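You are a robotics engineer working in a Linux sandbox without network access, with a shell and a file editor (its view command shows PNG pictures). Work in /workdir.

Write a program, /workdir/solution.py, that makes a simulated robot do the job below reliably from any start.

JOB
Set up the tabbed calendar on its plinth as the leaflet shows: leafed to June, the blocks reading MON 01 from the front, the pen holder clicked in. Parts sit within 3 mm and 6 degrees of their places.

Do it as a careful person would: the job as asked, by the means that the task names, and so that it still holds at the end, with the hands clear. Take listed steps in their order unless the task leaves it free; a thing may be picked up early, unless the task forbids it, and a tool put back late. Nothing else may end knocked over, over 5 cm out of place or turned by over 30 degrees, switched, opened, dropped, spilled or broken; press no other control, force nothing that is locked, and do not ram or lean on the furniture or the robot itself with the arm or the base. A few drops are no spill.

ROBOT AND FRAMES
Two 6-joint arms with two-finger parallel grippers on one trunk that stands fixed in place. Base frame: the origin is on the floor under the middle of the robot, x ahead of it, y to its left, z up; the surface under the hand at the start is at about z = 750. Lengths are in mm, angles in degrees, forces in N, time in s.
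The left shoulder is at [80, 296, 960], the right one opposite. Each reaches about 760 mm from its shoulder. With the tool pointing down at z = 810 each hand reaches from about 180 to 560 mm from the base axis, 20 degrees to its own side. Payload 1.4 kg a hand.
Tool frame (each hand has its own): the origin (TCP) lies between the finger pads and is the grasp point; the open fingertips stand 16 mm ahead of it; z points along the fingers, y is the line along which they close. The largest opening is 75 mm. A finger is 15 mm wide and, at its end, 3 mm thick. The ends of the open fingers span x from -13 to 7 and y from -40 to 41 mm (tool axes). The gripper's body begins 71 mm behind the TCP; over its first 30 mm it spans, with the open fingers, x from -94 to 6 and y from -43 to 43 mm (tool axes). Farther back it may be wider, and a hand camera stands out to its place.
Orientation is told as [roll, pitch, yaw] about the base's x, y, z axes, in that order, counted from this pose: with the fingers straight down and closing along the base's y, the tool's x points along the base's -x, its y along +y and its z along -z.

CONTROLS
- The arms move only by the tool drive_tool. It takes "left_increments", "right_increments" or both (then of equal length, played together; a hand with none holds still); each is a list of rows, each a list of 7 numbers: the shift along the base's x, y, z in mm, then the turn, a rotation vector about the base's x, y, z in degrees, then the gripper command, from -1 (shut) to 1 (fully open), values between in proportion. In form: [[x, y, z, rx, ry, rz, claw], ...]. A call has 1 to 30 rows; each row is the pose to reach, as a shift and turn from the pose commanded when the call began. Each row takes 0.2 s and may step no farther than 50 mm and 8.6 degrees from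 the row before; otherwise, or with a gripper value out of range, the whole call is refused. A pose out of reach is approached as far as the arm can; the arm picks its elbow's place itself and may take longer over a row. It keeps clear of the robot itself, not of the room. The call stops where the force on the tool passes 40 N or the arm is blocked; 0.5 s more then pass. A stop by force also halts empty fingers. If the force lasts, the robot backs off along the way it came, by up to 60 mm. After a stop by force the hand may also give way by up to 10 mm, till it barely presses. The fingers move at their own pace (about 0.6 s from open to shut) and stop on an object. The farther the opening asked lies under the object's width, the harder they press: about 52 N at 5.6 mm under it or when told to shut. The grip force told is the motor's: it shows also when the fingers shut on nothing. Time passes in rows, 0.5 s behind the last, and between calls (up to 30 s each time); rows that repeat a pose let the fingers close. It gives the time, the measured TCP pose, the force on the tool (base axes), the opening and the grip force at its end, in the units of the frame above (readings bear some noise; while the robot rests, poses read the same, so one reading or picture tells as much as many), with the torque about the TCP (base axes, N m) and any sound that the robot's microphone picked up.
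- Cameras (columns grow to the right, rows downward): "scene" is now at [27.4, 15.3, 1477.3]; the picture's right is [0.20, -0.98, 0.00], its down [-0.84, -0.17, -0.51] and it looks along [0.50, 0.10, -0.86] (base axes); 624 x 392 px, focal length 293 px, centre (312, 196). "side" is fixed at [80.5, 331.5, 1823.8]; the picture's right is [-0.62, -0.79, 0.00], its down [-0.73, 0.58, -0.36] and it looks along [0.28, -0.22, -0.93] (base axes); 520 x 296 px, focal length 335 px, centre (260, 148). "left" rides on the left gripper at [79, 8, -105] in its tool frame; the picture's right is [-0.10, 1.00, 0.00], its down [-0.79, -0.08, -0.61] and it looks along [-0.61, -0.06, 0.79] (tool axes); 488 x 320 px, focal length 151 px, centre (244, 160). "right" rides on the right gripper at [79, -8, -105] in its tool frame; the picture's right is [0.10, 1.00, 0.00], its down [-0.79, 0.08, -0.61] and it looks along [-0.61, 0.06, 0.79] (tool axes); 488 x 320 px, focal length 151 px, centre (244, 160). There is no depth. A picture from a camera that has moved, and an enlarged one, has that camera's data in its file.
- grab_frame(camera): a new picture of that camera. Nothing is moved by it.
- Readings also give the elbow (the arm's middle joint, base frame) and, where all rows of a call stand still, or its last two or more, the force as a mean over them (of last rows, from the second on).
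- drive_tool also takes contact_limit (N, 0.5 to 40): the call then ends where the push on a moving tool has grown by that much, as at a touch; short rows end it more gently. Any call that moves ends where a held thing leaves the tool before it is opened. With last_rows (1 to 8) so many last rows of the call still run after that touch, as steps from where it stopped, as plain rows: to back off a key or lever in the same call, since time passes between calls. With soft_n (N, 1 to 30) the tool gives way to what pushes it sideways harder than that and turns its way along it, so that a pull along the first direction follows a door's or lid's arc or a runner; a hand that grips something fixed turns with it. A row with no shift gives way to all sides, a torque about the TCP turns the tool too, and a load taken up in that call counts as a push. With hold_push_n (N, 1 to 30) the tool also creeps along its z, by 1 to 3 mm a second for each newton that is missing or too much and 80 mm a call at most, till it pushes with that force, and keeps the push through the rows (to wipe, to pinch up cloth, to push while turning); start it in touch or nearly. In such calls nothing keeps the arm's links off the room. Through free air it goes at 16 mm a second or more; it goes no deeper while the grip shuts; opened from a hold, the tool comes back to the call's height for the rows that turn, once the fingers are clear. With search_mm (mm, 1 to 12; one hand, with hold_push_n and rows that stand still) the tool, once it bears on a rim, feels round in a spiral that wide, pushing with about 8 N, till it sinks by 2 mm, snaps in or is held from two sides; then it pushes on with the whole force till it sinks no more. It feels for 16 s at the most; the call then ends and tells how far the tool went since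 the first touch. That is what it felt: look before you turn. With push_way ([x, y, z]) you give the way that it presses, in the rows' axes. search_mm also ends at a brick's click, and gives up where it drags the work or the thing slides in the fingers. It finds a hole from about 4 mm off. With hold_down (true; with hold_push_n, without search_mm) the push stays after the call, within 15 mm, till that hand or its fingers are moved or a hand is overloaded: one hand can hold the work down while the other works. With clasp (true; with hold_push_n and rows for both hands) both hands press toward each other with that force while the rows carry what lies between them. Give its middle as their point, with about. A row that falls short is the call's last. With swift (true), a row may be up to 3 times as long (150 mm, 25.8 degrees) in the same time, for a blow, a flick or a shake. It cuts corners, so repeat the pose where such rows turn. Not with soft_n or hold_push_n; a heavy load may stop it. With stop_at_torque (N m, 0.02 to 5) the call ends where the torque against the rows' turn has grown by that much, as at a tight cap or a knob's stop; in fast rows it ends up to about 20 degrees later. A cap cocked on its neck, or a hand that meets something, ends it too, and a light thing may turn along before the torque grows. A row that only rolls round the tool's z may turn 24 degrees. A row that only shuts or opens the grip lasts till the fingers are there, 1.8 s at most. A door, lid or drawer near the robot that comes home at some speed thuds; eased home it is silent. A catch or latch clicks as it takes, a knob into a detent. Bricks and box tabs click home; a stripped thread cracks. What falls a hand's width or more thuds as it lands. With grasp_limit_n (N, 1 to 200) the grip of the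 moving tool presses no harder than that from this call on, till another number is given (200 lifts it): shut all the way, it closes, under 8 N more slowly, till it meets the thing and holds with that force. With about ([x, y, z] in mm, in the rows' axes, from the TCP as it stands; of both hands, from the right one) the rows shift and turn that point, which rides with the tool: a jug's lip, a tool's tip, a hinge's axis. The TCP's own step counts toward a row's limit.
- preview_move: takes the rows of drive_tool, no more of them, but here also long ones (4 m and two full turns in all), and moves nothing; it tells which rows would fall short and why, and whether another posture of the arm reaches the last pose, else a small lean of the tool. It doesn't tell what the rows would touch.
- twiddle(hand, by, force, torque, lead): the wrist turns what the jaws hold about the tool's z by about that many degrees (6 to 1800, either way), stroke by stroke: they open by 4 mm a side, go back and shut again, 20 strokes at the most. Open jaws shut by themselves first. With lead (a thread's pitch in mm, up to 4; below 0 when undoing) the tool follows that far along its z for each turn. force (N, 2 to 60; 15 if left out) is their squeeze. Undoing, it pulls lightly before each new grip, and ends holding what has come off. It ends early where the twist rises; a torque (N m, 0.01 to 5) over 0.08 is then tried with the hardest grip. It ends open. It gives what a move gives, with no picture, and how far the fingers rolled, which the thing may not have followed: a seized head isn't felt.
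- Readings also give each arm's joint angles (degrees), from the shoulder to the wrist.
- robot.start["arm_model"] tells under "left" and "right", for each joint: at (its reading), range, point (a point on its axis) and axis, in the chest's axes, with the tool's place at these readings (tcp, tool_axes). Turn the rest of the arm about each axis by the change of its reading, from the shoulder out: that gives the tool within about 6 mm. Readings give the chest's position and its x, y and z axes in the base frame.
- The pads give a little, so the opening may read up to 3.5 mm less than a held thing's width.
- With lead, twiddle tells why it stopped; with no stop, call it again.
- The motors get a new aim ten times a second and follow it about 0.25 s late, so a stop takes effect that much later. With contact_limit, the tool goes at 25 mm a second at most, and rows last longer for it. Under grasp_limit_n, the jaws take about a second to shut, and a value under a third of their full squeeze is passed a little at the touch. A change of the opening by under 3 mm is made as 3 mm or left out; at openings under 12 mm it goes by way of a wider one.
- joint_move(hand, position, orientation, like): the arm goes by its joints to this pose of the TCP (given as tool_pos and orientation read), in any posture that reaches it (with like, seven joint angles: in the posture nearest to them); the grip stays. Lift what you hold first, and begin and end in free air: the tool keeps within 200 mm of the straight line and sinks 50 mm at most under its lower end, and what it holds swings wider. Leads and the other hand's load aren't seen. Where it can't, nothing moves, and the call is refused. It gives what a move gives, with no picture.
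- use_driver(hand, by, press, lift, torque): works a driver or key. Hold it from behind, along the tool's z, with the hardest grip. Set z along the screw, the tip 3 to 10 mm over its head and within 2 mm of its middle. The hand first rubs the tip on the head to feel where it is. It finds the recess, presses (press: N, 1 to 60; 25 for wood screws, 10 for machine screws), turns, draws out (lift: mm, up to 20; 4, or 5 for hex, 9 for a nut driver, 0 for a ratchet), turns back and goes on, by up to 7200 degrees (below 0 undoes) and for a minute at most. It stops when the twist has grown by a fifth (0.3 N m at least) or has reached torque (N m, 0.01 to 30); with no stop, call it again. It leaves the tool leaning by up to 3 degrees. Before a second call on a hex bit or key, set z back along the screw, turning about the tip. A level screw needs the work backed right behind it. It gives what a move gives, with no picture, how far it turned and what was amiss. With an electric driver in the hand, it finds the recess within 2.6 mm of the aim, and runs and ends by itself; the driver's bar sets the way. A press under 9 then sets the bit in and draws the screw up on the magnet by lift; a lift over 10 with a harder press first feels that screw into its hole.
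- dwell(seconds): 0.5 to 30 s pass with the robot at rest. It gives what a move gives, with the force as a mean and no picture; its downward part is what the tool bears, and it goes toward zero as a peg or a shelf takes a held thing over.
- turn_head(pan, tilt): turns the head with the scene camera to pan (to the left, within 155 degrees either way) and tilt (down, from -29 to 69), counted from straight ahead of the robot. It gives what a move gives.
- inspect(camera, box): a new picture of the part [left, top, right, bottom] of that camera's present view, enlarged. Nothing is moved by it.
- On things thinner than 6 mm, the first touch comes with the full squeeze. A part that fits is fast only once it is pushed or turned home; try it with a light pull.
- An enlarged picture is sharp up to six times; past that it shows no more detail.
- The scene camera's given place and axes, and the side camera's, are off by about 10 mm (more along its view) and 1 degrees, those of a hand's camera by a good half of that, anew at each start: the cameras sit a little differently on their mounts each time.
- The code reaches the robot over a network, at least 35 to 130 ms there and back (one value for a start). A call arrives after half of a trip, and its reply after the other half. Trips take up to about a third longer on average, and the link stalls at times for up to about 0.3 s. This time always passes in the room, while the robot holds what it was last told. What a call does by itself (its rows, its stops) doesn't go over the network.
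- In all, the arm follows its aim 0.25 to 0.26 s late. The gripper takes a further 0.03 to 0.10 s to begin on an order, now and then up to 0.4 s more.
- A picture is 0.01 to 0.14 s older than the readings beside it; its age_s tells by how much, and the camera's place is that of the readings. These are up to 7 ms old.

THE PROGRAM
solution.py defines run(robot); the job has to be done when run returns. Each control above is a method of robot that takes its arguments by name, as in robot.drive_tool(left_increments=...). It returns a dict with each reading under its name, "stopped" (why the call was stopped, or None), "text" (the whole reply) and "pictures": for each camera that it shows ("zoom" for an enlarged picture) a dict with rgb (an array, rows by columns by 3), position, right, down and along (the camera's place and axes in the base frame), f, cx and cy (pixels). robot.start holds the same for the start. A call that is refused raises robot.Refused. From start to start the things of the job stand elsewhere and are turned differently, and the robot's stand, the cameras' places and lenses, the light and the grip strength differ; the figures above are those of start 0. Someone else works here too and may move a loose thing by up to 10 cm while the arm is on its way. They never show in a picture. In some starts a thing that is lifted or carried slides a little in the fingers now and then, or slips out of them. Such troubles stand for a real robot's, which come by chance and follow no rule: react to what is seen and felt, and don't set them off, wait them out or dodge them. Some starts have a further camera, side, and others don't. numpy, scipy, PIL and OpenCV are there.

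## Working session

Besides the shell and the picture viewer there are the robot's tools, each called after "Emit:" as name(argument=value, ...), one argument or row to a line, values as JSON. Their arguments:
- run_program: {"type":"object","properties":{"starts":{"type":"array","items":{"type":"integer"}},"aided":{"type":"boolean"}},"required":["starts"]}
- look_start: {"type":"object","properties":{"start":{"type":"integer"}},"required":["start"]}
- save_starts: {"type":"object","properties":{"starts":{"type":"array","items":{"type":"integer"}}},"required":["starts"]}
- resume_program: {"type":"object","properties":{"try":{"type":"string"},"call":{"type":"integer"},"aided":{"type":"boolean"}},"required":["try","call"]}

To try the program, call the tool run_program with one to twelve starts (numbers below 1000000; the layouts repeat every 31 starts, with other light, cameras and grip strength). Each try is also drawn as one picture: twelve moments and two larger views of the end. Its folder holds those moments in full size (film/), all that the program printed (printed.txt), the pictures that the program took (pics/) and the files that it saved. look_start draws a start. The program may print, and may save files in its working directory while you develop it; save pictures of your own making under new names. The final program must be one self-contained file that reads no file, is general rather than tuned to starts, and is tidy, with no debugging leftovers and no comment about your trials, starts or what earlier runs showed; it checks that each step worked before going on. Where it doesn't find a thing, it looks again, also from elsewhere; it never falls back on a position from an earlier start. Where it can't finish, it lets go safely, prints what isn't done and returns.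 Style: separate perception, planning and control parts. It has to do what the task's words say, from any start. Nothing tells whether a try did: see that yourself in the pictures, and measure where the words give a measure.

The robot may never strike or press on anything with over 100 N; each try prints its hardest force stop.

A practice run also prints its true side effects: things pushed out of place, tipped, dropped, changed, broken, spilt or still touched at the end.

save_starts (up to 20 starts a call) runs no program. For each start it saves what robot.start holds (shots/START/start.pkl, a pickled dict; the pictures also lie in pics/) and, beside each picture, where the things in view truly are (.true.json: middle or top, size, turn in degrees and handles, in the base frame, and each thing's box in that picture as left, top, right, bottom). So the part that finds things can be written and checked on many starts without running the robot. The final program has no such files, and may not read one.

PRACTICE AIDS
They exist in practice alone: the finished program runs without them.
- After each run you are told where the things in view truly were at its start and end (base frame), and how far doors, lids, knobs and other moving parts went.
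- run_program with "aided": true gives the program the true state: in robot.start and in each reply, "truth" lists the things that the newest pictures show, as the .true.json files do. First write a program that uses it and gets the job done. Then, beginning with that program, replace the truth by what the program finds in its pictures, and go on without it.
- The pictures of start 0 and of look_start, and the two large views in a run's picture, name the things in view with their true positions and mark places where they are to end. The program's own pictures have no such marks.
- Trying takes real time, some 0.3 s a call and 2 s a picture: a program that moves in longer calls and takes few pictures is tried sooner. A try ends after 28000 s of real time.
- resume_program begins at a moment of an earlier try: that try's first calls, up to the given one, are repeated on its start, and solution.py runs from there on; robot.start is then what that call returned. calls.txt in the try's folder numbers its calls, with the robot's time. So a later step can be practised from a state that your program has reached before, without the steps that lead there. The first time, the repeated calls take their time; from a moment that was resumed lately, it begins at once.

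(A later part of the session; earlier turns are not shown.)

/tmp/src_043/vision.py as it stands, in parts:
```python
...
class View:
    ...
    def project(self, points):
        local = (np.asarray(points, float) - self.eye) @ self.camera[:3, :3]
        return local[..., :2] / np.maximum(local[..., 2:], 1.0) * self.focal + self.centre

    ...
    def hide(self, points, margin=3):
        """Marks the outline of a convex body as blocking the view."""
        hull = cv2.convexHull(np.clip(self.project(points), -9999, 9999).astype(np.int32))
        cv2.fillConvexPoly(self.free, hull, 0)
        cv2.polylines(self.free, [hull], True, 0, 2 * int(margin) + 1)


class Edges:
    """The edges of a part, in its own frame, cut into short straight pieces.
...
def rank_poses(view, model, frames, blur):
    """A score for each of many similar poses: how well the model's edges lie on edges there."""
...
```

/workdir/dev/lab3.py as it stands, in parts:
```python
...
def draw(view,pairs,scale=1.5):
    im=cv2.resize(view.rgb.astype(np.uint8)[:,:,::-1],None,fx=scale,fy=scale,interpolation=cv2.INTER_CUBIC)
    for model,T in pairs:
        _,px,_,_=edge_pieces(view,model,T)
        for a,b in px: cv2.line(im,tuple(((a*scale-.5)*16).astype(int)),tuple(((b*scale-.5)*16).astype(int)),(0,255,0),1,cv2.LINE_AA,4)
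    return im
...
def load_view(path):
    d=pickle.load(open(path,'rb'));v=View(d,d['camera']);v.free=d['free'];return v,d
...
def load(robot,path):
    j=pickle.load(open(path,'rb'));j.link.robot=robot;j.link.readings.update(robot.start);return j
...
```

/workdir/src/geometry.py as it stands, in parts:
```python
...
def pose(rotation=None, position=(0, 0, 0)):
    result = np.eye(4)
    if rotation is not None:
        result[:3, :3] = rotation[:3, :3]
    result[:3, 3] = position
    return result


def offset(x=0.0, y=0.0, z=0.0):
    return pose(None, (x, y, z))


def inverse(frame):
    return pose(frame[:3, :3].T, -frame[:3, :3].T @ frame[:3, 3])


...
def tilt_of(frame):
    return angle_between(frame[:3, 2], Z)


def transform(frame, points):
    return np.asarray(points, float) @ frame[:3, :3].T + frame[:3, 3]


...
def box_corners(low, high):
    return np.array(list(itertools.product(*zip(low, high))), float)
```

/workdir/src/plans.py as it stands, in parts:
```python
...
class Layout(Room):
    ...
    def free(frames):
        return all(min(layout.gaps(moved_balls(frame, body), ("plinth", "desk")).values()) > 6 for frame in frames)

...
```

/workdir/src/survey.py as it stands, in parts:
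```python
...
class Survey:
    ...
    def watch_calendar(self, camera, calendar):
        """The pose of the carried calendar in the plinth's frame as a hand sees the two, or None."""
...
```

```bash
cd /workdir && cat src/arms.py
```

```text
from parts import *
# ======================================================================
# Control: kinematics, and a hand that makes up for friction and offsets
# ======================================================================
ROW_MM, ROW_DEGREES = 44.0, 7.6
FULL_OPENING = 75.0
FINE = (0.7, 0.7, 1.0, 1.0, 1.0, 0.7)


class Chain:
    """The kinematics of one arm."""

    MOVING = [0, 1, 3, 4, 5, 6]
    STRAIGHT_ELBOW = 26.0

    def __init__(self, model, chest):
        self.rest = np.array(model["at"])[self.MOVING]
        self.low, self.high = np.array(model["range"])[self.MOVING].T
        self.points = transform(chest, np.array(model["point"])[self.MOVING])
        self.axes = unit(np.array(model["axis"])[self.MOVING] @ chest[:3, :3].T)
        self.tool = chest @ pose(nearest_rotation(np.array(model["tool_axes"]).T), model["tcp"])
        self.skews = np.cross(np.eye(3), self.axes[:, None])
        self.squares = self.skews @ self.skews

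    def links(self, joints):
        """The tool's pose, and a point on each joint's axis with that axis."""
        angles = np.radians(joints - self.rest)[:, None, None]
        turns = np.eye(3) + np.sin(angles) * self.skews + (1 - np.cos(angles)) * self.squares
        rotation, shift, points, axes = np.eye(3), np.zeros(3), np.zeros((6, 3)), np.zeros((6, 3))
        for k in range(6):
            points[k], axes[k] = rotation @ self.points[k] + shift, rotation @ self.axes[k]
            rotation = rotation @ turns[k]
            shift = points[k] - rotation @ self.points[k]
        return pose(rotation, shift) @ self.tool, points, axes

    def forward(self, joints):
        return self.links(joints)[0]

    def jacobian(self, joints, point):
        """How a point that rides on the tool shifts and turns for a degree of each joint."""
        _, points, axes = self.links(joints)
        return np.r_[np.radians(np.cross(axes, point - points)).T, axes.T]

    def solve(self, goal, seed):
        """The joint angles nearest to this pose, and by how many mm they miss it."""
        joints = np.array(seed, float)
        for _ in range(30):
            tool, points, axes = self.links(joints)
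            miss = difference(goal, tool) * [1, 1, 1, 3, 3, 3]
            if length(miss) < 0.02:
                break
            slope = np.r_[np.radians(np.cross(axes, tool[:3, 3] - points)).T, 3 * axes.T]
            step = np.linalg.solve(slope.T @ slope + 0.02 * np.eye(6), slope.T @ miss)
            moved = np.clip(joints + step * min(1, 25 / np.abs(step).max()), self.low, self.high)
            if length(moved - joints) < 0.002:
                break
            joints = moved
        return joints, length(miss)

    def room(self, joints):
        """Degrees to the nearest end of a joint's range, or to an elbow too straight to be steered well."""
        return float(min(*(joints - self.low), *(self.high - joints), joints[2] - self.STRAIGHT_ELBOW))

    def within_range(self, joints, spare):
        low = np.where(np.arange(6) == 2, self.STRAIGHT_ELBOW, self.low)
        return np.clip(joints, low + spare, self.high - spare)

    def telling_part(self, joints, change):
        """A change of the joints without the part that hardly moves the tool."""
        slope = self.jacobian(joints, place_of(self.forward(joints))) * np.repeat([1, 4], 3)[:, None]
        return np.linalg.solve(slope.T @ slope + 2 * np.eye(6), slope.T @ slope @ change)


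class Link:
    """The robot, its newest readings, and all that it has heard."""

    def __init__(self, robot):
        self.robot = robot
        self.readings, self.sounds = dict(robot.start), ""

    def call(self, control, **arguments):
        reply = getattr(self.robot, control)(**arguments)
        self.readings.update(reply)
        self.sounds += str(reply.get("heard", ""))
        return reply

    def picture(self, camera, box=None):
        if box is None:
            return self.call("grab_frame", camera=camera)["pictures"][camera]
        return self.call("inspect", camera=camera, box=[int(edge) for edge in box])["pictures"]["zoom"]


class Hand:
    """One arm. Poses are true ones: the motors' readings corrected by the offsets learnt so far."""

    DEAD_BAND = np.array([0.33, 0.75, 0.6, 0.45, 0.45, 0.55])
    RIPPLE = np.array([0.07, 0.15, 0.15, 0.14, 0.14, 0.15])
    STIFFNESS = np.array([80.0, 80, 80, 10, 10, 10])
    POSE_NOISE = np.array([1.5, 1.5, 1.5, 0.3, 0.3, 0.3])
    OFFSET_DOUBT = np.array([1.2, 0.7, 0.8, 3.5, 2.5, 3.5, 18, 14, 8])

    def __init__(self, link, name):
        self.link, self.name = link, name
        readings = link.readings
        chest = pose(nearest_rotation(np.array(readings["chest axes"]).T), readings["chest position"])
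        self.chain = Chain(readings["arm_model"][name], chest)
        self.aim = self.motor_pose()
        self.claw = float(np.clip(2 * self.opening / FULL_OPENING - 1, -1, 1))
        self.leads = np.array([-self.DEAD_BAND, self.DEAD_BAND])
        self.forget_offsets()
        self.halted = None

    def forget_offsets(self):
        self.offsets, self.offset_spread = np.zeros(9), np.diag(self.OFFSET_DOUBT ** 2)

    def reading(self, key):
        return np.array(self.link.readings[f"{self.name}_{key}"], float)

    @property
    def opening(self):
        return float(self.reading("gripper_width"))

    def motor_pose(self):
        rotation = Rotation.from_euler("xyz", self.reading("orientation"), degrees=True).as_matrix()
        return pose(rotation @ TOOL_DOWN, self.reading("tool_pos"))

    @property
    def joints(self):
        return self.chain.solve(self.motor_pose(), self.reading("joint angles")[Chain.MOVING])[0]

    def pose_at(self, joints):
        return shifted(self.chain.forward(joints + self.offsets[:6]), self.offsets[6:])

    @property
    def pose(self):
        return self.pose_at(self.joints)

    def joints_for(self, goal, seed=None):
        """The motor angles for a true pose, or None if it is out of reach."""
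        goal = shifted(goal, -self.offsets[6:])
        for start in (seed, self.chain.rest):
            if start is not None:
                joints, miss = self.chain.solve(goal, start)
                if miss < 0.5:
                    return joints - self.offsets[:6]
        return None

    def room_at(self, goal):
        joints = self.joints_for(goal)
        return -90.0 if joints is None else self.chain.room(joints)

    def offset_slope(self, joints, point):
        return np.c_[self.chain.jacobian(joints, point - self.offsets[6:]), np.eye(6, 3)]

    def spread_at(self, joints, point):
        """The covariance of the pose of a point that rides on the tool."""
        slope = self.offset_slope(joints, point)
        return slope @ self.offset_spread @ slope.T + np.diag(np.square(self.POSE_NOISE))

    def doubt_at(self, point):
        """How far off a thing at this point may seem to the hand: three shifts and three turns."""
        return np.sqrt(np.diag(self.spread_at(self.joints, point))) + np.repeat([2.5, 0.7], 3)

    def learn_offsets(self, seen, known):
        """Corrects the offsets from the pose at which a part with a known pose was seen."""
        joints, tool = self.joints, self.pose
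        slope = self.offset_slope(joints, place_of(tool))
        gain = self.offset_spread @ slope.T @ np.linalg.inv(self.spread_at(joints, place_of(tool)))
        self.offsets += gain @ difference(known @ inverse(seen) @ tool, tool)
        self.offset_spread -= gain @ slope @ self.offset_spread

    def send(self, aims, **options):
        """Drives the motors through these poses. Tells whether the last one was commanded."""
        rows, self.halted = [], None
        for aim in aims:
            before = rows[-1] if rows else self.aim
            step = difference(aim, before)
            count = int(max(length(step[:3]) / 49, length(step[3:]) / 8.4)) + 1
            rows += [nudged(before, step * (k + 1) / count) for k in range(count)]
        for first in range(0, len(rows), 18):
            part = rows[first:first + 18]
            increments = [[*map(float, difference(row, self.aim)), self.claw] for row in part]
            reply = self.link.call("drive_tool", **{f"{self.name}_increments": increments}, **options)
            self.halted = reply["stopped"] or next((key for key in reply if "out of reach" in key), None)
            self.aim = self.motor_pose() if self.halted else part[-1]
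            if self.halted and not reply["stopped"]:
                self.stay()
            if self.halted:
                return False
        return True

    def stay(self):
        """Makes the measured pose the commanded one, which is not known once a row has fallen short."""
        with contextlib.suppress(self.link.robot.Refused):
            self.link.call("joint_move", hand=self.name, position=self.reading("tool_pos").tolist(),
                           orientation=self.reading("orientation").tolist(), like=self.reading("joint angles").tolist())

    def follow(self, path, learn=True, **options):
        """Takes the joints along a path, each commanded ahead by the lead that its friction needs."""
        at, aims = self.joints, []
        for joints in path:
            way = np.clip((joints - at) / 0.08, -1, 1)
            lead = self.leads.mean(0) + way * (self.leads[1] - self.leads[0]) / 2
            aims.append(self.chain.forward(np.clip(joints + lead, self.chain.low + 0.3, self.chain.high - 0.3)))
            at = joints
        done = self.send(aims, **options)
        if done and learn:
            miss = np.clip(self.chain.telling_part(at, at - self.joints) * np.abs(way), -4, 4)
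            own = np.clip(miss, -0.3, 0.3)
            self.leads += miss - own + 0.2 * own
            self.leads[(way > 0).astype(int), np.arange(6)] += 0.35 * own
            half = np.clip((self.leads[1] - self.leads[0]) / 2, 0.5 * self.DEAD_BAND, 1.8 * self.DEAD_BAND)
            self.leads = self.leads.mean(0) + [-half, half]
        return done

    def path_through(self, poses, pace=1.0):
        """Joint angles along straight lines through these poses, or None if one is out of reach."""
        path, before = [self.joints], self.pose
        for goal in poses:
            step = difference(goal, before)
            count = int(max(length(step[:3]) / ROW_MM, length(step[3:]) / ROW_DEGREES) / pace) + 1
            for k in range(count):
                path.append(self.joints_for(nudged(before, step * (k + 1) / count), path[-1]))
                if path[-1] is None:
                    return None
            before = goal
        return path[1:]

    def path_over(self, stops, pace=1.0):
        """Joint angles along straight lines in joint space, eased at the ends of each."""
        path = [self.joints]
        for end in stops:
            start = path[-1]
            knots = [self.chain.forward(joints) for joints in np.linspace(start, end, 9)]
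            steps = np.array([difference(b, a) for a, b in zip(knots, knots[1:])])
            rows = 8 * max(np.linalg.norm(steps[:, :3], axis=1).max() / ROW_MM,
                           np.linalg.norm(steps[:, 3:], axis=1).max() / ROW_DEGREES) / pace
            speeds = np.r_[0.5, np.ones(int(rows)), 0.5]
            path += [start + (end - start) * share for share in np.cumsum(speeds) / speeds.sum()]
        return path[1:]

    def glide(self, *poses, pace=1.0, **options):
        path = self.path_through(poses, pace)
        return path is not None and self.follow(path, **options)

    def swing(self, goal, pace=1.0, **options):
        end = self.joints_for(goal, self.joints)
        return end is not None and self.follow(self.path_over([end], pace), **options)

    def settle(self, goal, point=None, within=FINE, tries=7):
        """Brings a point of the tool frame to its place, moving only the joints that help.

        within gives the error to put up with: three shifts and three turns, in the base axes.
        """
        carried = offset(*(FINGERTIP if point is None else point))
        weights = 1 / np.array(within, float)
        for attempt in range(tries + 1):
            joints = self.joints
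            at = self.pose_at(joints) @ carried
            miss = difference(goal @ carried, at) * weights
            if np.abs(miss).max() < 1 or attempt == tries:
                break
            if np.abs(miss).max() > 8:
                moved = self.glide(goal, pace=0.4)
            else:
                slope = self.chain.jacobian(joints, place_of(at) - self.offsets[6:]) * weights[:, None]
                moved = self.follow([joints + self.steadiest_step(slope, miss)])
            if not moved:
                return False
        return bool(np.abs(miss).max() < 2)

    def steadiest_step(self, slope, miss):
        """The joint step that leaves the least error, given that each joint moved adds its ripple."""
        ripple = (slope ** 2).sum(0) * self.RIPPLE ** 2
        options = []
        for used in list(itertools.product((0.0, 1.0), repeat=6))[1:]:
            part = slope * used
            step = np.linalg.solve(part.T @ part + 0.01 * np.eye(6), part.T @ miss)
            options.append((length(miss - part @ step) ** 2 + ripple @ used, step))
        return min(options, key=lambda option: option[0])[1]

    def lean(self, shift, rows=1):
        """Commands the hand that much farther, so that it presses on what it touches."""
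        return self.send([shifted(self.aim, np.multiply(shift, (k + 1) / rows)) for k in range(rows)])

    def press(self, goal, force, rows=1):
        """Takes each joint past a pose by as much as it gives under this force (N) on the TCP."""
        joints = self.joints_for(goal, self.joints)
        if joints is None:
            return False
        slope = self.chain.jacobian(joints, place_of(self.chain.forward(joints)))[:3]
        give = np.degrees(np.degrees(slope.T @ force) / 1000 / self.STIFFNESS)
        return self.follow(np.linspace(self.joints, joints + give, rows + 1)[1:], learn=False)

    def relax(self):
        """Commands the hand to where it is, so that it does not spring away when it lets go."""
        self.leads = np.array([-self.DEAD_BAND, self.DEAD_BAND])
        return self.send([self.motor_pose()])

    def open_to(self, opening, **options):
        self.claw = float(np.clip(2 * opening / FULL_OPENING - 1, -1, 1))
        return self.send([self.aim], **options)
```

Emit:
resume_program(
  try="051_start10",
  call=47,
  aided=true,
)

```text
start 10: the program ran to its end; ended at 135 s after 63 calls; force stops 0; side effects: set calendar is still touched; picture: runs/052_start10/film.png
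truly, at the start (base frame, mm): calendar plinth middle [466.0, 62.0, 764.0], turned -90.0 degrees; date cube middle [303.0, -261.0, 770.0], turned -145.0 degrees; tabbed calendar middle [433.0, 400.0, 794.0], turned -90.0 degrees; weekday block middle [378.0, -217.0, 770.0], turned -101.0 degrees; date cube middle [401.0, -339.0, 769.0], turned -60.0 degrees; desk pen middle [537.0, -230.0, 827.0], turned -90.0 degrees; pen holder middle [538.0, -172.0, 807.0], turned -90.0 degrees; back board middle [422.0, 400.0, 792.0], turned to -0.0 degrees (shut 0.0, open 28.0); tabbed february leaf middle [442.0, 402.0, 798.0], turned to -0.0 degrees (shut 0.0, open 329.0); tabbed april leaf middle [443.0, 402.0, 798.0], turned to -0.0 degrees (shut 0.0, open 329.0); tabbed january leaf middle [442.0, 398.0, 798.0], turned to -0.0 degrees (shut 0.0, open 329.0); tabbed june leaf middle [443.0, 402.0, 797.0], turned to -0.0 degrees (shut 0.0, open 329.0); tabbed march leaf middle [443.0, 398.0, 798.0], turned to -0.0 degrees (shut 0.0, open 329.0); tabbed august leaf middle [443.0, 402.0, 797.0], turned to -0.0 degrees (shut 0.0, open 329.0); tabbed may leaf middle [443.0, 398.0, 797.0], turned to -0.0 degrees (shut 0.0, open 329.0); tabbed october leaf middle [444.0, 402.0, 796.0], turned to -0.0 degrees (shut 0.0, open 329.0)
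truly, at the end (base frame, mm): calendar plinth middle [466.0, 62.0, 764.0], turned -90.0 degrees; date cube middle [303.0, -261.0, 770.0], turned -145.0 degrees; tabbed calendar middle [478.0, 80.0, 900.0], turned -90.0 degrees; weekday block middle [378.0, -217.0, 770.0], turned -101.0 degrees; date cube middle [401.0, -339.0, 769.0], turned -60.0 degrees; desk pen middle [537.0, -230.0, 827.0], turned -90.0 degrees; pen holder middle [538.0, -172.0, 807.0], turned -90.0 degrees; tabbed november leaf middle [479.0, 78.0, 910.0], turned to -0.0 degrees (shut 0.0, open 329.0); tabbed september leaf middle [478.0, 78.0, 910.0], turned to -0.0 degrees (shut 0.0, open 329.0); tabbed july leaf middle [478.0, 78.0, 910.0], turned to -0.0 degrees (shut 0.0, open 329.0); tabbed may leaf middle [477.0, 78.0, 909.0], turned to -0.0 degrees (shut 0.0, open 329.0); tabbed december leaf middle [479.0, 82.0, 910.0], turned to -0.0 degrees (shut 0.0, open 329.0); tabbed march leaf middle [477.0, 78.0, 909.0], turned to -0.0 degrees (shut 0.0, open 329.0); tabbed october leaf middle [479.0, 82.0, 910.0], turned to -0.0 degrees (shut 0.0, open 329.0); tabbed january leaf middle [476.0, 78.0, 909.0], turned to -0.0 degrees (shut 0.0, open 329.0); tabbed august leaf middle [478.0, 82.0, 910.0], turned to -0.0 degrees (shut 0.0, open 329.0)
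truly, parts that move: back board turns from 0 (shut) to 28 (open) degrees: -0 at the start, -0 to -0 on the way, -0 at the end; tabbed february leaf turns from 0 (shut) to 329 (open) degrees: -0 at the start, -0 to -0 on the way, -0 at the end; tabbed april leaf turns from 0 (shut) to 329 (open) degrees: -0 at the start, -0 to -0 on the way, -0 at the end; tabbed january leaf turns from 0 (shut) to 329 (open) degrees: -0 at the start, -0 to -0 on the way, -0 at the end; tabbed june leaf turns from 0 (shut) to 329 (open) degrees: -0 at the start, -0 to -0 on the way, -0 at the end; tabbed march leaf turns from 0 (shut) to 329 (open) degrees: -0 at the start, -0 to -0 on the way, -0 at the end; tabbed august leaf turns from 0 (shut) to 329 (open) degrees: -0 at the start, -0 to -0 on the way, -0 at the end; tabbed may leaf turns from 0 (shut) to 329 (open) degrees: -0 at the start, -0 to -0 on the way, -0 at the end
-8 71.2 [(None, 72)]
-4 71.8 [(None, 72)]
0 75.8 [(None, 76)]
3 78.7 [(None, 79)]
6 81.8 [(None, 82)]
10 87.0 [(None, 87)]
0 76.1 [(None, 77)]
-10 76.0 [(None, 77)]
-18 76.0 [(None, 77)]
```

Emit:
resume_program(
  try="051_start16",
  call=47,
  aided=true,
)

```text
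start 16: the program ran to its end; ended at 145 s after 73 calls; force stops 0; side effects: set calendar is still touched; picture: runs/053_start16/film.png
truly, at the start (base frame, mm): calendar plinth middle [427.0, 100.0, 764.0], turned -89.0 degrees; date cube middle [299.0, 111.0, 770.0], turned -149.0 degrees; tabbed calendar middle [383.0, 400.0, 794.0], turned -90.0 degrees; weekday block middle [337.0, -224.0, 770.0], turned -5.0 degrees; date cube middle [409.0, -206.0, 770.0], turned 158.0 degrees; desk pen middle [487.0, -230.0, 827.0], turned -90.0 degrees; pen holder middle [488.0, -172.0, 807.0], turned -90.0 degrees; desk pad middle [388.0, 100.0, 752.0], turned -90.0 degrees; tabbed january leaf middle [392.0, 398.0, 798.0], turned to -0.0 degrees (shut 0.0, open 329.0); tabbed march leaf middle [393.0, 398.0, 798.0], turned to -0.0 degrees (shut 0.0, open 329.0); tabbed may leaf middle [393.0, 398.0, 797.0], turned to -0.0 degrees (shut 0.0, open 329.0); tabbed july leaf middle [393.0, 398.0, 797.0], turned to -0.0 degrees (shut 0.0, open 329.0); back board middle [372.0, 400.0, 792.0], turned to -0.0 degrees (shut 0.0, open 28.0); tabbed september leaf middle [394.0, 398.0, 796.0], turned to -0.0 degrees (shut 0.0, open 329.0); tabbed november leaf middle [394.0, 398.0, 796.0], turned to -0.0 degrees (shut 0.0, open 329.0); tabbed february leaf middle [392.0, 402.0, 798.0], turned to -0.0 degrees (shut 0.0, open 329.0)
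truly, at the end (base frame, mm): calendar plinth middle [427.0, 100.0, 764.0], turned -89.0 degrees; date cube middle [299.0, 111.0, 770.0], turned -149.0 degrees; tabbed calendar middle [458.0, 114.0, 906.0], turned -90.0 degrees; weekday block middle [337.0, -224.0, 770.0], turned -5.0 degrees; date cube middle [409.0, -206.0, 770.0], turned 158.0 degrees; desk pen middle [487.0, -230.0, 827.0], turned -90.0 degrees; pen holder middle [488.0, -172.0, 807.0], turned -90.0 degrees; tabbed november leaf middle [461.0, 112.0, 916.0], turned to -0.0 degrees (shut 0.0, open 329.0); tabbed september leaf middle [460.0, 112.0, 916.0], turned to -0.0 degrees (shut 0.0, open 329.0); tabbed july leaf middle [460.0, 112.0, 916.0], turned to -0.0 degrees (shut 0.0, open 329.0); tabbed may leaf middle [459.0, 112.0, 915.0], turned to -0.0 degrees (shut 0.0, open 329.0); tabbed december leaf middle [461.0, 116.0, 916.0], turned to -0.0 degrees (shut 0.0, open 329.0); tabbed march leaf middle [459.0, 112.0, 915.0], turned to -0.0 degrees (shut 0.0, open 329.0); tabbed october leaf middle [461.0, 116.0, 916.0], turned to -0.0 degrees (shut 0.0, open 329.0); tabbed january leaf middle [458.0, 112.0, 915.0], turned to -0.0 degrees (shut 0.0, open 329.0); tabbed august leaf middle [460.0, 116.0, 915.0], turned to -0.0 degrees (shut 0.0, open 329.0)
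truly, parts that move: tabbed january leaf turns from 0 (shut) to 329 (open) degrees: -0 at the start, -0 to -0 on the way, -0 at the end; tabbed march leaf turns from 0 (shut) to 329 (open) degrees: -0 at the start, -0 to -0 on the way, -0 at the end; tabbed may leaf turns from 0 (shut) to 329 (open) degrees: -0 at the start, -0 to -0 on the way, -0 at the end; tabbed july leaf turns from 0 (shut) to 329 (open) degrees: -0 at the start, -0 to -0 on the way, -0 at the end; back board turns from 0 (shut) to 28 (open) degrees: -0 at the start, -0 to -0 on the way, -0 at the end; tabbed september leaf turns from 0 (shut) to 329 (open) degrees: -0 at the start, -0 to -0 on the way, -0 at the end; tabbed november leaf turns from 0 (shut) to 329 (open) degrees: -0 at the start, -0 to -0 on the way, -0 at the end; tabbed february leaf turns from 0 (shut) to 329 (open) degrees: -0 at the start, -0 to -0 on the way, -0 at the end
-8 69.3 [(None, 70)]
-4 71.8 [(None, 72)]
0 75.8 [(None, 76)]
3 78.7 [(None, 79)]
6 82.2 [(None, 83)]
10 85.9 [(None, 86)]
0 76.4 [(None, 77)]
-10 66.2 [(None, 67)]
-18 66.0 [(None, 67)]
```

```bash
cd /workdir && cat src/vision.py
```

```text
from geometry import *
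# ======================================================================
# Perception, general part: pictures, and fitting models of parts to them
# ======================================================================
PLAIN = np.zeros(3)
LIGHTER = np.ones(3) / np.sqrt(3)
DARKER = -LIGHTER


class View:
    """A picture together with the camera that took it."""

    def __init__(self, picture, camera):
        self.rgb = np.asarray(picture["rgb"], np.float32)[..., :3]
        self.size = np.array(self.rgb.shape[1::-1])
        self.focal = picture["f"]
        self.centre = np.array([picture["cx"], picture["cy"]])
        self.camera = camera
        self.smooth = cv2.GaussianBlur(self.rgb, (0, 0), 0.7)
        self.free = np.ones(self.rgb.shape[:2], np.uint8)

    @property
    def eye(self):
        return self.camera[:3, 3]

    def project(self, points):
        local = (np.asarray(points, float) - self.eye) @ self.camera[:3, :3]
        return local[..., :2] / np.maximum(local[..., 2:], 1.0) * self.focal + self.centre

    def rays(self, pixels):
        flat = (np.asarray(pixels, float) - self.centre) / self.focal
        return np.concatenate([flat, np.ones_like(flat[..., :1])], -1) @ self.camera[:3, :3].T

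    def on_level(self, pixels, height):
        rays = self.rays(pixels)
        return self.eye + rays * (height - self.eye[2]) / np.minimum(rays[..., 2:], -1e-3)

    def scale_at(self, point):
        """Pixels per mm at this point."""
        return self.focal / max((point - self.eye) @ self.camera[:3, 2], 20.0)

    def read(self, image, pixels):
        """The image's values at any array of pixel places."""
        flat = np.clip(pixels, -9, 9999).reshape(-1, 2).astype(np.float32) - 0.5
        padded = np.pad(flat, ((0, 512 - len(flat) % 512), (0, 0))).reshape(-1, 512, 2)
        values = cv2.remap(image, padded, None, cv2.INTER_LINEAR, borderMode=cv2.BORDER_REPLICATE)
        values = values.reshape(-1, *image.shape[2:])[:len(flat)]
        return values.reshape(*pixels.shape[:-1], *image.shape[2:])

    def colours(self, points):
        return self.read(self.smooth, self.project(points))

    def shows(self, pixels, border=2):
        inside = ((pixels > border) & (pixels < self.size - border)).all(-1)
        return inside & (self.read(self.free, pixels) > 0)

    def hide(self, points, margin=3):
        """Marks the outline of a convex body as blocking the view."""
        hull = cv2.convexHull(np.clip(self.project(points), -9999, 9999).astype(np.int32))
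        cv2.fillConvexPoly(self.free, hull, 0)
        cv2.polylines(self.free, [hull], True, 0, 2 * int(margin) + 1)


class Edges:
    """The edges of a part, in its own frame, cut into short straight pieces.

    A piece shows while the camera lies ahead of both of its two facings. It is looked for as
    a rise of its tint (a colour mix) in the direction of its side, or as any change of colour
    if its tint is PLAIN.
    """

    def __init__(self, piece=10.0):
        self.piece = piece
        self.table = np.zeros((0, 6, 3))
        self.prints = None

    @property
    def ends(self):
        return self.table[:, :2]

    def line(self, a, b, facings, side, tint, trim=0.8):
        a, b = np.array(a, float), np.array(b, float)
        along = unit(b - a)
        count = max(1, round(length(b - a) / self.piece + 0.01))
        knots = np.linspace(a + trim * along, b - trim * along, count + 1)
        rest = np.tile(np.array([*unit(facings), side, tint], float), (count, 1, 1))
        self.table = np.r_[self.table, np.concatenate([knots[:-1, None], knots[1:, None], rest], 1)]
        return self

    def rim(self, points, normal, inward, tint, trim=0.8):
        """The border of a flat face with this normal."""
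            self.line(a, b, (normal, normal), inward, tint, trim)
        return self

    def box(self, low, high, tint, crease=PLAIN):
        """A box, whose outline has this tint; crease is that of a side as against the top."""
        bounds = np.array([low, high], float)
        for axis in range(3):
            i, j = sorted({0, 1, 2} - {axis})
            for side_i, side_j in itertools.product((0, 1), repeat=2):
                ends = bounds.copy()
                ends[:, i], ends[:, j] = bounds[side_i, i], bounds[side_j, j]
                first, second = np.eye(3)[[i, j]] * [[2 * side_i - 1], [2 * side_j - 1]]
                self.line(*ends, (first, -second), -second, tint)
                self.line(*ends, (-first, second), -first, tint)
                self.line(*ends, (first, second), -second, crease if j == 2 else PLAIN)
        return self

    def ring(self, height, radius, tint, facing=Z, side=-X, count=16):
        """A circle round the z axis; facing and side are given where it crosses the x axis."""
        half = radius * np.tan(np.pi / count)
        for k in range(count):
            rotation = rz(360 * k / count)
            a, b = (rotation @ [radius * np.cos(np.pi / count) ** 0.3, y, height] for y in (-half, half))
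            self.line(a, b, [rotation @ facing] * 2, rotation @ side, tint, trim=0)
        return self

    def tube(self, low, high, radius, tint):
        """The outline of a cylinder round the z axis."""
        for angle, way in itertools.product(range(0, 360, 15), (12, -12)):
            a, b = (rz(angle) @ [radius, 0, z] for z in (low, high))
            self.line(a, b, (rz(angle + way) @ X, -rz(angle - way) @ X), -rz(angle) @ X, tint)
        return self

    def add(self, other, frame):
        table = other.table.copy()
        table[:, :5] = table[:, :5] @ frame[:3, :3].T
        table[:, :2] += frame[:3, 3]
        self.table = np.r_[self.table, table]
        return self

    def above(self, frame, height):
        """The pieces that lie above this height when the part has this pose."""
        edges = Edges(self.piece)
        edges.table = self.table[transform(frame, self.ends.mean(1))[:, 2] > height]
        return edges

    def seen_from(self, eye):
        """The ends, sides and tints of the pieces that show from this place."""
        facing = (self.table[:, 2:4] * unit(eye - self.ends.mean(1))[:, None]).sum(-1)
        shown = self.table[facing.min(1) > 0.02]
        return shown[:, :2], shown[:, 4], shown[:, 5]


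def edge_pieces(view, model, frame):
    """Where the model's visible pieces lie: ends in space and in the picture, normals, tints."""
    ends, sides, tints = model.seen_from(transform(inverse(frame), view.eye))
    ends, sides = transform(frame, ends), sides @ frame[:3, :3].T
    pixels = view.project(ends)
    along = pixels[:, 1] - pixels[:, 0]
    normals = unit(along[:, ::-1] * [1, -1])
    toward = view.project(ends.mean(1) + sides) - view.project(ends.mean(1))
    normals *= np.where((normals * toward).sum(-1) < 0, -1, 1)[:, None]
    keep = view.shows(pixels).all(1) & (np.linalg.norm(along, axis=-1) > 1.5)
    return ends[keep], pixels[keep], normals[keep], tints[keep]


def edge_strength(rise, level, tints):
    """How much like the wanted edge each colour step is, for its brightness."""
    tinted = np.abs(tints).sum(-1) > 0
    strength = np.where(tinted, np.maximum((rise * tints).sum(-1), 0), np.linalg.norm(rise, axis=-1))
    return strength, strength / (level + 25)


def find_edges(view, model, frame, reach):
    """For each visible piece, the edge found within reach (mm) to its sides.

    Gives the pieces' middles, the pixels found, the edges' normals and their clearness (0 to 1).
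    """
    ends, pixels, normals, tints = edge_pieces(view, model, frame)
    middles = ends.mean(1)
    if not len(ends):
        return middles, pixels[:, 0], normals, np.zeros(0)
    depth = np.maximum((middles - view.eye) @ view.camera[:3, 2], 20)
    span = np.clip(reach * view.focal / depth, 2.0, 70.0)
    steps = np.arange(-int(span.max()) - 3, int(span.max()) + 3.1, 0.5)
    share = np.linspace(0.08, 0.92, 6)[None, :, None]
    base = pixels[:, :1] * (1 - share) + pixels[:, 1:] * share
    probes = base[:, :, None] + steps[:, None] * normals[:, None, None]
    profile = view.read(view.smooth, probes).mean(1)
    rise = profile[:, 4:] - profile[:, :-4]
    steps = steps[2:-2]
    strength, contrast = edge_strength(rise, profile[:, 2:-2].mean(-1), tints[:, None])
    peaks = np.zeros_like(strength, bool)
    peaks[:, 1:-1] = (strength[:, 1:-1] >= strength[:, :-2]) & (strength[:, 1:-1] > strength[:, 2:])
    peaks &= (np.abs(steps) <= span[:, None]) & view.shows(probes[:, 2, 2:-2])
    clear = contrast / (contrast + 0.15) * peaks
    best = np.clip((clear * np.exp(-0.7 * (steps / span[:, None]) ** 2)).argmax(1), 1, len(steps) - 2)
    rows = np.arange(len(best))
    before, at, after = (strength[rows, best + k] for k in (-1, 0, 1))
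    fraction = np.clip(0.5 * (after - before) / np.maximum(2 * at - before - after, 1e-6), -0.5, 0.5)
    found = view.project(middles) + (steps[best] + 0.5 * fraction)[:, None] * normals
    return middles, found, normals, np.clip((clear[rows, best] - 0.15) / 0.4, 0, 1)


def flat_pictures(view, squares, half):
    """The squares (frames, z outward) as seen from straight above, a pixel to a mm."""
    grid = np.arange(-half - 0.25, half + 0.3, 0.5)
    flat = np.stack(np.meshgrid(grid, grid), -1)
    points = np.einsum("nij,yxj->nyxi", squares[:, :3, :2], flat) + squares[:, None, None, :3, 3]
    fine = view.colours(points)
    return [cv2.GaussianBlur(cv2.resize(each, None, fx=0.5, fy=0.5, interpolation=cv2.INTER_AREA), (0, 0), 0.6)
            for each in fine]


def peak_of(scores):
    """The place of the highest score, counted from the middle, or None if it lies on the border."""
    row, column = np.unravel_index(scores.argmax(), scores.shape)
    if not (0 < row < len(scores) - 1 and 0 < column < len(scores) - 1):
        return None
    lines = np.array([scores[row, column - 1:column + 2], scores[row - 1:row + 2, column]])
    fraction = 0.5 * (lines @ [-1, 0, 1]) / np.maximum(lines @ [-1, 2, -1], 1e-6)
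    return np.array([column, row]) + fraction - (len(scores) - 1) / 2


class Prints:
    """Small pictures of what is printed on a part, each with its square's frame in the part's frame."""

    HALF = 9

    def __init__(self, squares, patterns):
        self.squares, self.patterns = np.array(squares), patterns

    def __getitem__(self, span):
        return Prints(self.squares[span], self.patterns[span])

    def matches(self, view, frame, reach):
        """For each square in view: its number, the pixel where it was found, its likeness, and how squarely it shows."""
        squares = frame @ self.squares
        corners = np.array([transform(square, box_corners([-self.HALF, -self.HALF, 0], [self.HALF, self.HALF, 0]))
                            for square in squares])
        facing = (unit(view.eye - squares[:, :3, 3]) * squares[:, :3, 2]).sum(-1)
        shown = np.flatnonzero((facing > 0.1) & view.shows(view.project(corners)).all(1))
        for k, picture in zip(shown, flat_pictures(view, squares[shown], self.HALF + int(reach) + 2)):
            scores = cv2.matchTemplate(picture, self.patterns[k], cv2.TM_CCOEFF_NORMED)
            peak = peak_of(scores)
            place = transform(squares[k], [0, 0, 0] if peak is None else [*peak, 0])
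            yield k, view.project(place), 0.0 if peak is None else float(scores.max()), facing[k]


def find_prints(view, prints, frame, reach):
    """As find_edges, with each square as two edges: one across the picture, one down it."""
    found = list(prints.matches(view, frame, reach)) * 2
    middles = transform(frame, prints.squares[[each[0] for each in found], :3, 3])
    likeness = np.array([each[2] for each in found])
    return (middles, np.array([each[1] for each in found]).reshape(-1, 2),
            np.repeat(np.eye(2), len(found) // 2, 0), np.clip((likeness - 0.45) / 0.3, 0, 1))


class Fit:
    """A fitted pose, the share and the number of pieces that lie on edges, and its spread."""

    def __init__(self, frame, support, count, spread):
        self.frame, self.support, self.count, self.spread = frame, support, count, spread


def fit_pose(sources, guess, doubt, reaches, start):
    """Moves a part from its guessed pose onto what is found of it. A source is a view and a model.

    doubt tells how far the guess may be off: three shifts and three turns, in the outer axes.
    """
    prior = np.diag(1 / np.square(np.asarray(doubt, float)))
    frame = start
    normal, support, count = prior, 0.0, 0
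    for reach in reaches:
        found = [(find_prints if isinstance(model, Prints) else find_edges)(view, model, frame, reach)
                 for view, model in sources]
        local = [transform(inverse(frame), each[0]) for each in found]
        for _ in range(4):
            normal, pull, near = prior.copy(), prior @ difference(guess, frame), []
            for (view, _), points, (_, pixels, normals, clear) in zip(sources, local, found):
                points = transform(frame, points)
                depth = np.maximum((points - view.eye) @ view.camera[:3, 2], 20)
                at = view.project(points)
                lean = -((at - view.centre) * normals).sum(-1, keepdims=True) / view.focal
                slope = np.c_[normals, lean] @ view.camera[:3, :3].T * (view.focal / depth)[:, None]
                slope = np.c_[slope, np.radians(np.cross(points - frame[:3, 3], slope))]
                miss = ((pixels - at) * normals).sum(-1)
                noise = np.hypot(0.5, 0.15 * view.focal / depth)
                width = np.maximum(noise, 0.3 * reach * view.focal / depth)
                weight = clear / (1 + (miss / width) ** 2) ** 2 / noise ** 2
                normal += slope.T @ (slope * weight[:, None])
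                pull += slope.T @ (miss * weight)
                near.append((np.abs(miss) < 1.6 * noise) * np.minimum(2 * clear, 1))
            frame = nudged(frame, np.linalg.solve(normal, pull))
        near = np.concatenate(near)
        support, count = (float(near.mean()) if len(near) else 0.0), int(near.sum())
    return Fit(frame, support, count, np.sqrt(np.diag(np.linalg.inv(normal))))


def rank_poses(view, model, frames, blur):
    """A score for each of many similar poses: how well the model's edges lie on edges there."""
    frames = np.asarray(frames)
    ends, sides, tints = model.seen_from(transform(inverse(frames[0]), view.eye))
    if not len(ends):
        return np.zeros(len(frames))
    sigma = float(np.clip(blur * view.scale_at(transform(frames[0], ends.mean((0, 1)))), 0.7, 25))
    image = cv2.GaussianBlur(view.rgb, (0, 0), sigma)
    middles = ends.mean(1)
    points = np.concatenate([middles, middles + unit(ends[:, 1] - ends[:, 0]), middles + sides])
    pixels = view.project(points @ frames[:, :3, :3].transpose(0, 2, 1) + frames[:, None, :3, 3])
    centres, ahead, aside = np.split(pixels, 3, axis=1)
    normals = unit((ahead - centres)[..., ::-1] * [1, -1])
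    normals *= np.sign((normals * (aside - centres)).sum(-1, keepdims=True))
    inner, outer = (view.read(image, centres + side * 1.3 * sigma * normals) for side in (1, -1))
    _, contrast = edge_strength(inner - outer, (inner + outer).mean(-1) / 2, tints)
    return np.where(view.shows(centres), contrast / (contrast + 0.2), 0.15).mean(1)


def search_pose(view, model, guess, doubt, size, seed):
    """Narrows a cloud of poses round the guess down on those that suit the picture best."""
    chance = np.random.default_rng(seed)
    doubt = np.asarray(doubt, float)
    mean, spread = np.zeros(6), np.eye(6)
    lever = np.repeat([1.0, np.radians(size)], 3) * doubt
    for _ in range(8):
        draws = chance.multivariate_normal(mean, spread, 300)
        draws[0] = mean
        frames = np.tile(guess, (len(draws), 1, 1))
        frames[:, :3, :3] = turn(draws[:, 3:] * doubt[3:]) @ guess[:3, :3]
        frames[:, :3, 3] += draws[:, :3] * doubt[:3]
        across = np.linalg.eigvalsh(spread * np.outer(lever, lever))[-2]
        blur = np.clip(0.4 * np.sqrt(across), 0.02 * size, 0.08 * size + 1)
        scores = rank_poses(view, model, frames, blur) - 0.001 * (draws ** 2).sum(1)
        best = draws[np.argsort(-scores)[:20]]
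        mean, spread = best[:10].mean(0), 0.85 * np.cov(best.T) + 0.15 * spread
    return nudged(guess, mean * doubt)


def sweep_poses(view, model, guess, reach, yaws):
    """For each of these turns about the vertical, the best pose within reach (mm) of the guess; the best first."""
    steps = np.linspace(-reach, reach, 11)
    ranked = []
    for yaw in yaws:
        frames = [pose(rz(yaw) @ guess[:3, :3], place_of(guess) + [x, y, 0]) for x in steps for y in steps]
        scores = rank_poses(view, model, frames, 0.11 * reach)
        ranked.append((scores.max(), frames[scores.argmax()]))
    return [frame for _, frame in sorted(ranked, key=lambda each: -each[0])]


def locate(view, model, guess, doubt, enough=0.7):
    """The model's pose in one picture; searches widely if the nearest fit is not good enough."""
    def worth(fit):
        return fit.count * fit.support - 0.5 * np.square(difference(fit.frame, guess) / doubt).sum()

    def refined(start):
        if model.prints is None:
            return max((fit_pose([(view, model)], guess, doubt, reaches, start) for reaches in ((4, 2.5, 1.5, 1), (1.5, 1.5, 1))), key=worth)
        start = fit_pose([(view, model.prints)], guess, doubt, (18, 12, 6, 3), start).frame
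        return fit_pose([(view, model), (view, model.prints)], guess, doubt, (2, 1.5, 1), start)

    best = refined(guess)
    for seed in range(4):
        if best.support >= enough + 0.1 * (seed == 0):
            break
        best = max(best, refined(search_pose(view, model, guess, doubt, length(model.ends.std((0, 1))), seed)), key=worth)
    return best


def tones_of(colours, white):
    """Redness, blueness and brightness, as logarithms and as against this white."""
    logs = np.log((colours + 1) / white)
    return np.stack([logs[..., 0] - logs[..., 1], logs[..., 2] - logs[..., 1], logs.mean(-1)], -1)


class Patch:
    """A level rectangle of one tone by which a thing can be told, in the thing's frame."""

    STEP, PRINT = 3.0, 7
    GRID = np.stack(np.meshgrid(np.arange(120, 820, STEP), np.arange(-700, 800, STEP), [0], indexing="ij"), -1)[:, :, 0]

    def __init__(self, middle, size, tone, leeway):
        self.middle, self.size, self.tone, self.leeway = (np.array(each, float) for each in (middle, size, tone, leeway))

    def likeness(self, view, points, white):
        misfit = (tones_of(view.colours(points), white) - self.tone) / self.leeway
        likeness = np.float32(np.exp(-0.5 * np.square(misfit).sum(-1)) * view.shows(view.project(points)))
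        return cv2.morphologyEx(likeness, cv2.MORPH_CLOSE, np.ones((self.PRINT, self.PRINT)))

    def kernel(self, yaw):
        """Weights that add up the patch and take off a band round it."""
        steps = np.arange(-(half := int(length(self.size) / 2 / self.STEP) + 6), half + 1) * self.STEP
        local = np.stack(np.meshgrid(steps, steps, indexing="ij"), -1) @ rz(yaw)[:2, :2]
        beyond = (np.abs(local) - self.size / 2).max(-1)
        inner, band = beyond < 0, (beyond > 2) & (beyond < 14)
        return np.float32(inner / inner.sum() - 0.7 * band / band.sum())

    def spots(self, view, height, white, count, allowed=lambda points: True):
        """The likeliest poses of the patch, to half a turn, if its thing stands at this height where it is allowed."""
        points = self.GRID + (height + self.middle[2]) * Z
        likeness = self.likeness(view, points, white)
        yaws = np.arange(0, 180, np.clip(900 / self.size[0], 3, 30))
        scores = np.array([cv2.filter2D(likeness, -1, self.kernel(yaw), borderType=cv2.BORDER_CONSTANT) for yaw in yaws])
        best = scores.max(0) * allowed(points)
        for _ in range(count):
            at = np.unravel_index(best.argmax(), best.shape)
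            if best[at] < 0.04:
                return
            yield pose(rz(yaws[scores[:, at[0], at[1]].argmax()]), points[at])
            best[np.linalg.norm(points - points[at], axis=-1) < max(0.8 * self.size[1], 24)] = 0
```

```bash
cd /workdir && cat > dev/spread.py <<'E'
from lab3 import *
import glob
def ear_edges(zo=-1.2):
    e=Edges(7)
    for s in(-1,):
        pts=np.array([[s*HALF_WIDTH,EAR_TOP,0],[s*EAR_END,EAR_TOP,0],[s*EAR_END,FOOT,0],[s*60,FOOT,0]])-[0,HINGE[1],0]+[0,0,zo]
        for a,b,i in zip(pts,pts[1:],(-Y,-s*X,Y)): e.rim([a,b],Z,i,BOARD_TINT)
    return e
EAR=ear_edges(0)
def board(a): return offset(*HINGE)@pose(rx(a))
def spread_of(view,front):
    for c in [box_corners([-HALF_WIDTH,FOOT,-3],[HALF_WIDTH,0,0]),box_corners([-TAB_END,PAGE_FOOT,0],[TAB_END,0,4])]: view.hide(transform(front,c),1)
    A=np.arange(0,31,.25);s=rank_poses(view,EAR,[front@board(a) for a in A],0.7);return A[s.argmax()],s.max(),s
if __name__=='__main__':
  ims=[]
  for run in sys.argv[1:]:
    fs=sorted(glob.glob(f'runs/{run}/dbg_*watch_calendar.png'));ns=[int(f.split('dbg_')[1][:3]) for f in fs];out=[]
    for a,b in list(zip(ns[::2],ns[1::2]))[:11]:
        v,A=load_view(f'runs/{run}/view_{a:03d}.pkl');B=pickle.load(open(f'runs/{run}/view_{b:03d}.pkl','rb'))
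        s=inverse(B['frame'])@A['frame'];sp,sc,_=spread_of(v,A['frame']);out.append(f'{tilt_of(s):.0f}:{sp:.1f}({sc:.2f})')
        if len(out) in(1,3,8):
            v.free[:]=1;im=draw(v,[(EAR,A['frame']@board(sp))],3);c=(3*v.project(transform(A['frame']@board(sp),[-118,-150,0]))).astype(int);ims.append(cv2.getRectSubPix(im,(300,300),tuple(map(float,c))))
    print(run,*out)
  ims+=[ims[0]*0]*(-len(ims)%5);cv2.imwrite('/tmp/a.png',np.vstack([np.hstack(ims[i:i+5]) for i in range(0,len(ims),5)]))
E
./py dev/spread.py 052_start10 053_start16 051_start10 051_start11 051_start14 051_start17 051_start18 051_start19 051_start3 051_start6 051_start9 2>&1 | grep -v Warn
```

```text
052_start10 20:0.0(0.00) 20:0.0(0.00) 71:23.2(0.35) 72:23.2(0.38) 76:23.2(0.37) 79:23.0(0.38) 82:23.0(0.37) 87:22.5(0.36) 76:22.5(0.37) 76:22.5(0.37) 76:22.5(0.37)
053_start16 20:0.0(0.00) 20:0.0(0.00) 69:27.5(0.40) 72:27.2(0.37) 76:27.0(0.40) 79:27.0(0.40) 82:27.0(0.38) 86:23.5(0.35) 76:23.8(0.40) 66:24.0(0.38) 66:24.0(0.39)
051_start10 84:26.0(0.29) 77:25.5(0.33) 76:25.5(0.37) 76:25.5(0.35) 76:25.5(0.36) 76:25.0(0.36) 76:25.5(0.36) 76:25.5(0.36) 86:19.8(0.31) 77:22.8(0.34) 76:22.8(0.35)
051_start11 80:28.8(0.33) 76:28.2(0.39) 76:28.5(0.39) 76:28.2(0.40)
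051_start14 78:28.8(0.28) 77:28.5(0.41) 76:28.5(0.38) 75:28.2(0.38) 77:28.0(0.37) 76:28.0(0.39) 77:28.0(0.38) 76:28.0(0.37)
051_start17 78:28.5(0.29) 76:28.5(0.35) 75:28.5(0.35) 77:28.8(0.37) 76:28.5(0.35) 76:28.0(0.35)
051_start18 76:28.2(0.37) 77:28.5(0.37) 76:28.5(0.38)
051_start19 79:28.8(0.28) 76:28.5(0.35) 77:28.2(0.36) 76:28.2(0.35) 76:28.2(0.37) 76:28.0(0.38)
051_start3 77:28.5(0.31) 76:28.5(0.37) 76:28.5(0.37) 76:28.8(0.37) 76:28.2(0.37)
051_start6 77:28.5(0.30) 76:28.5(0.37) 76:28.2(0.35) 76:28.5(0.36)
051_start9 78:28.8(0.25) 75:28.8(0.35) 75:28.5(0.35) 77:28.5(0.34) 76:28.5(0.35) 77:28.2(0.34) 77:28.5(0.34) 75:28.2(0.35)
```

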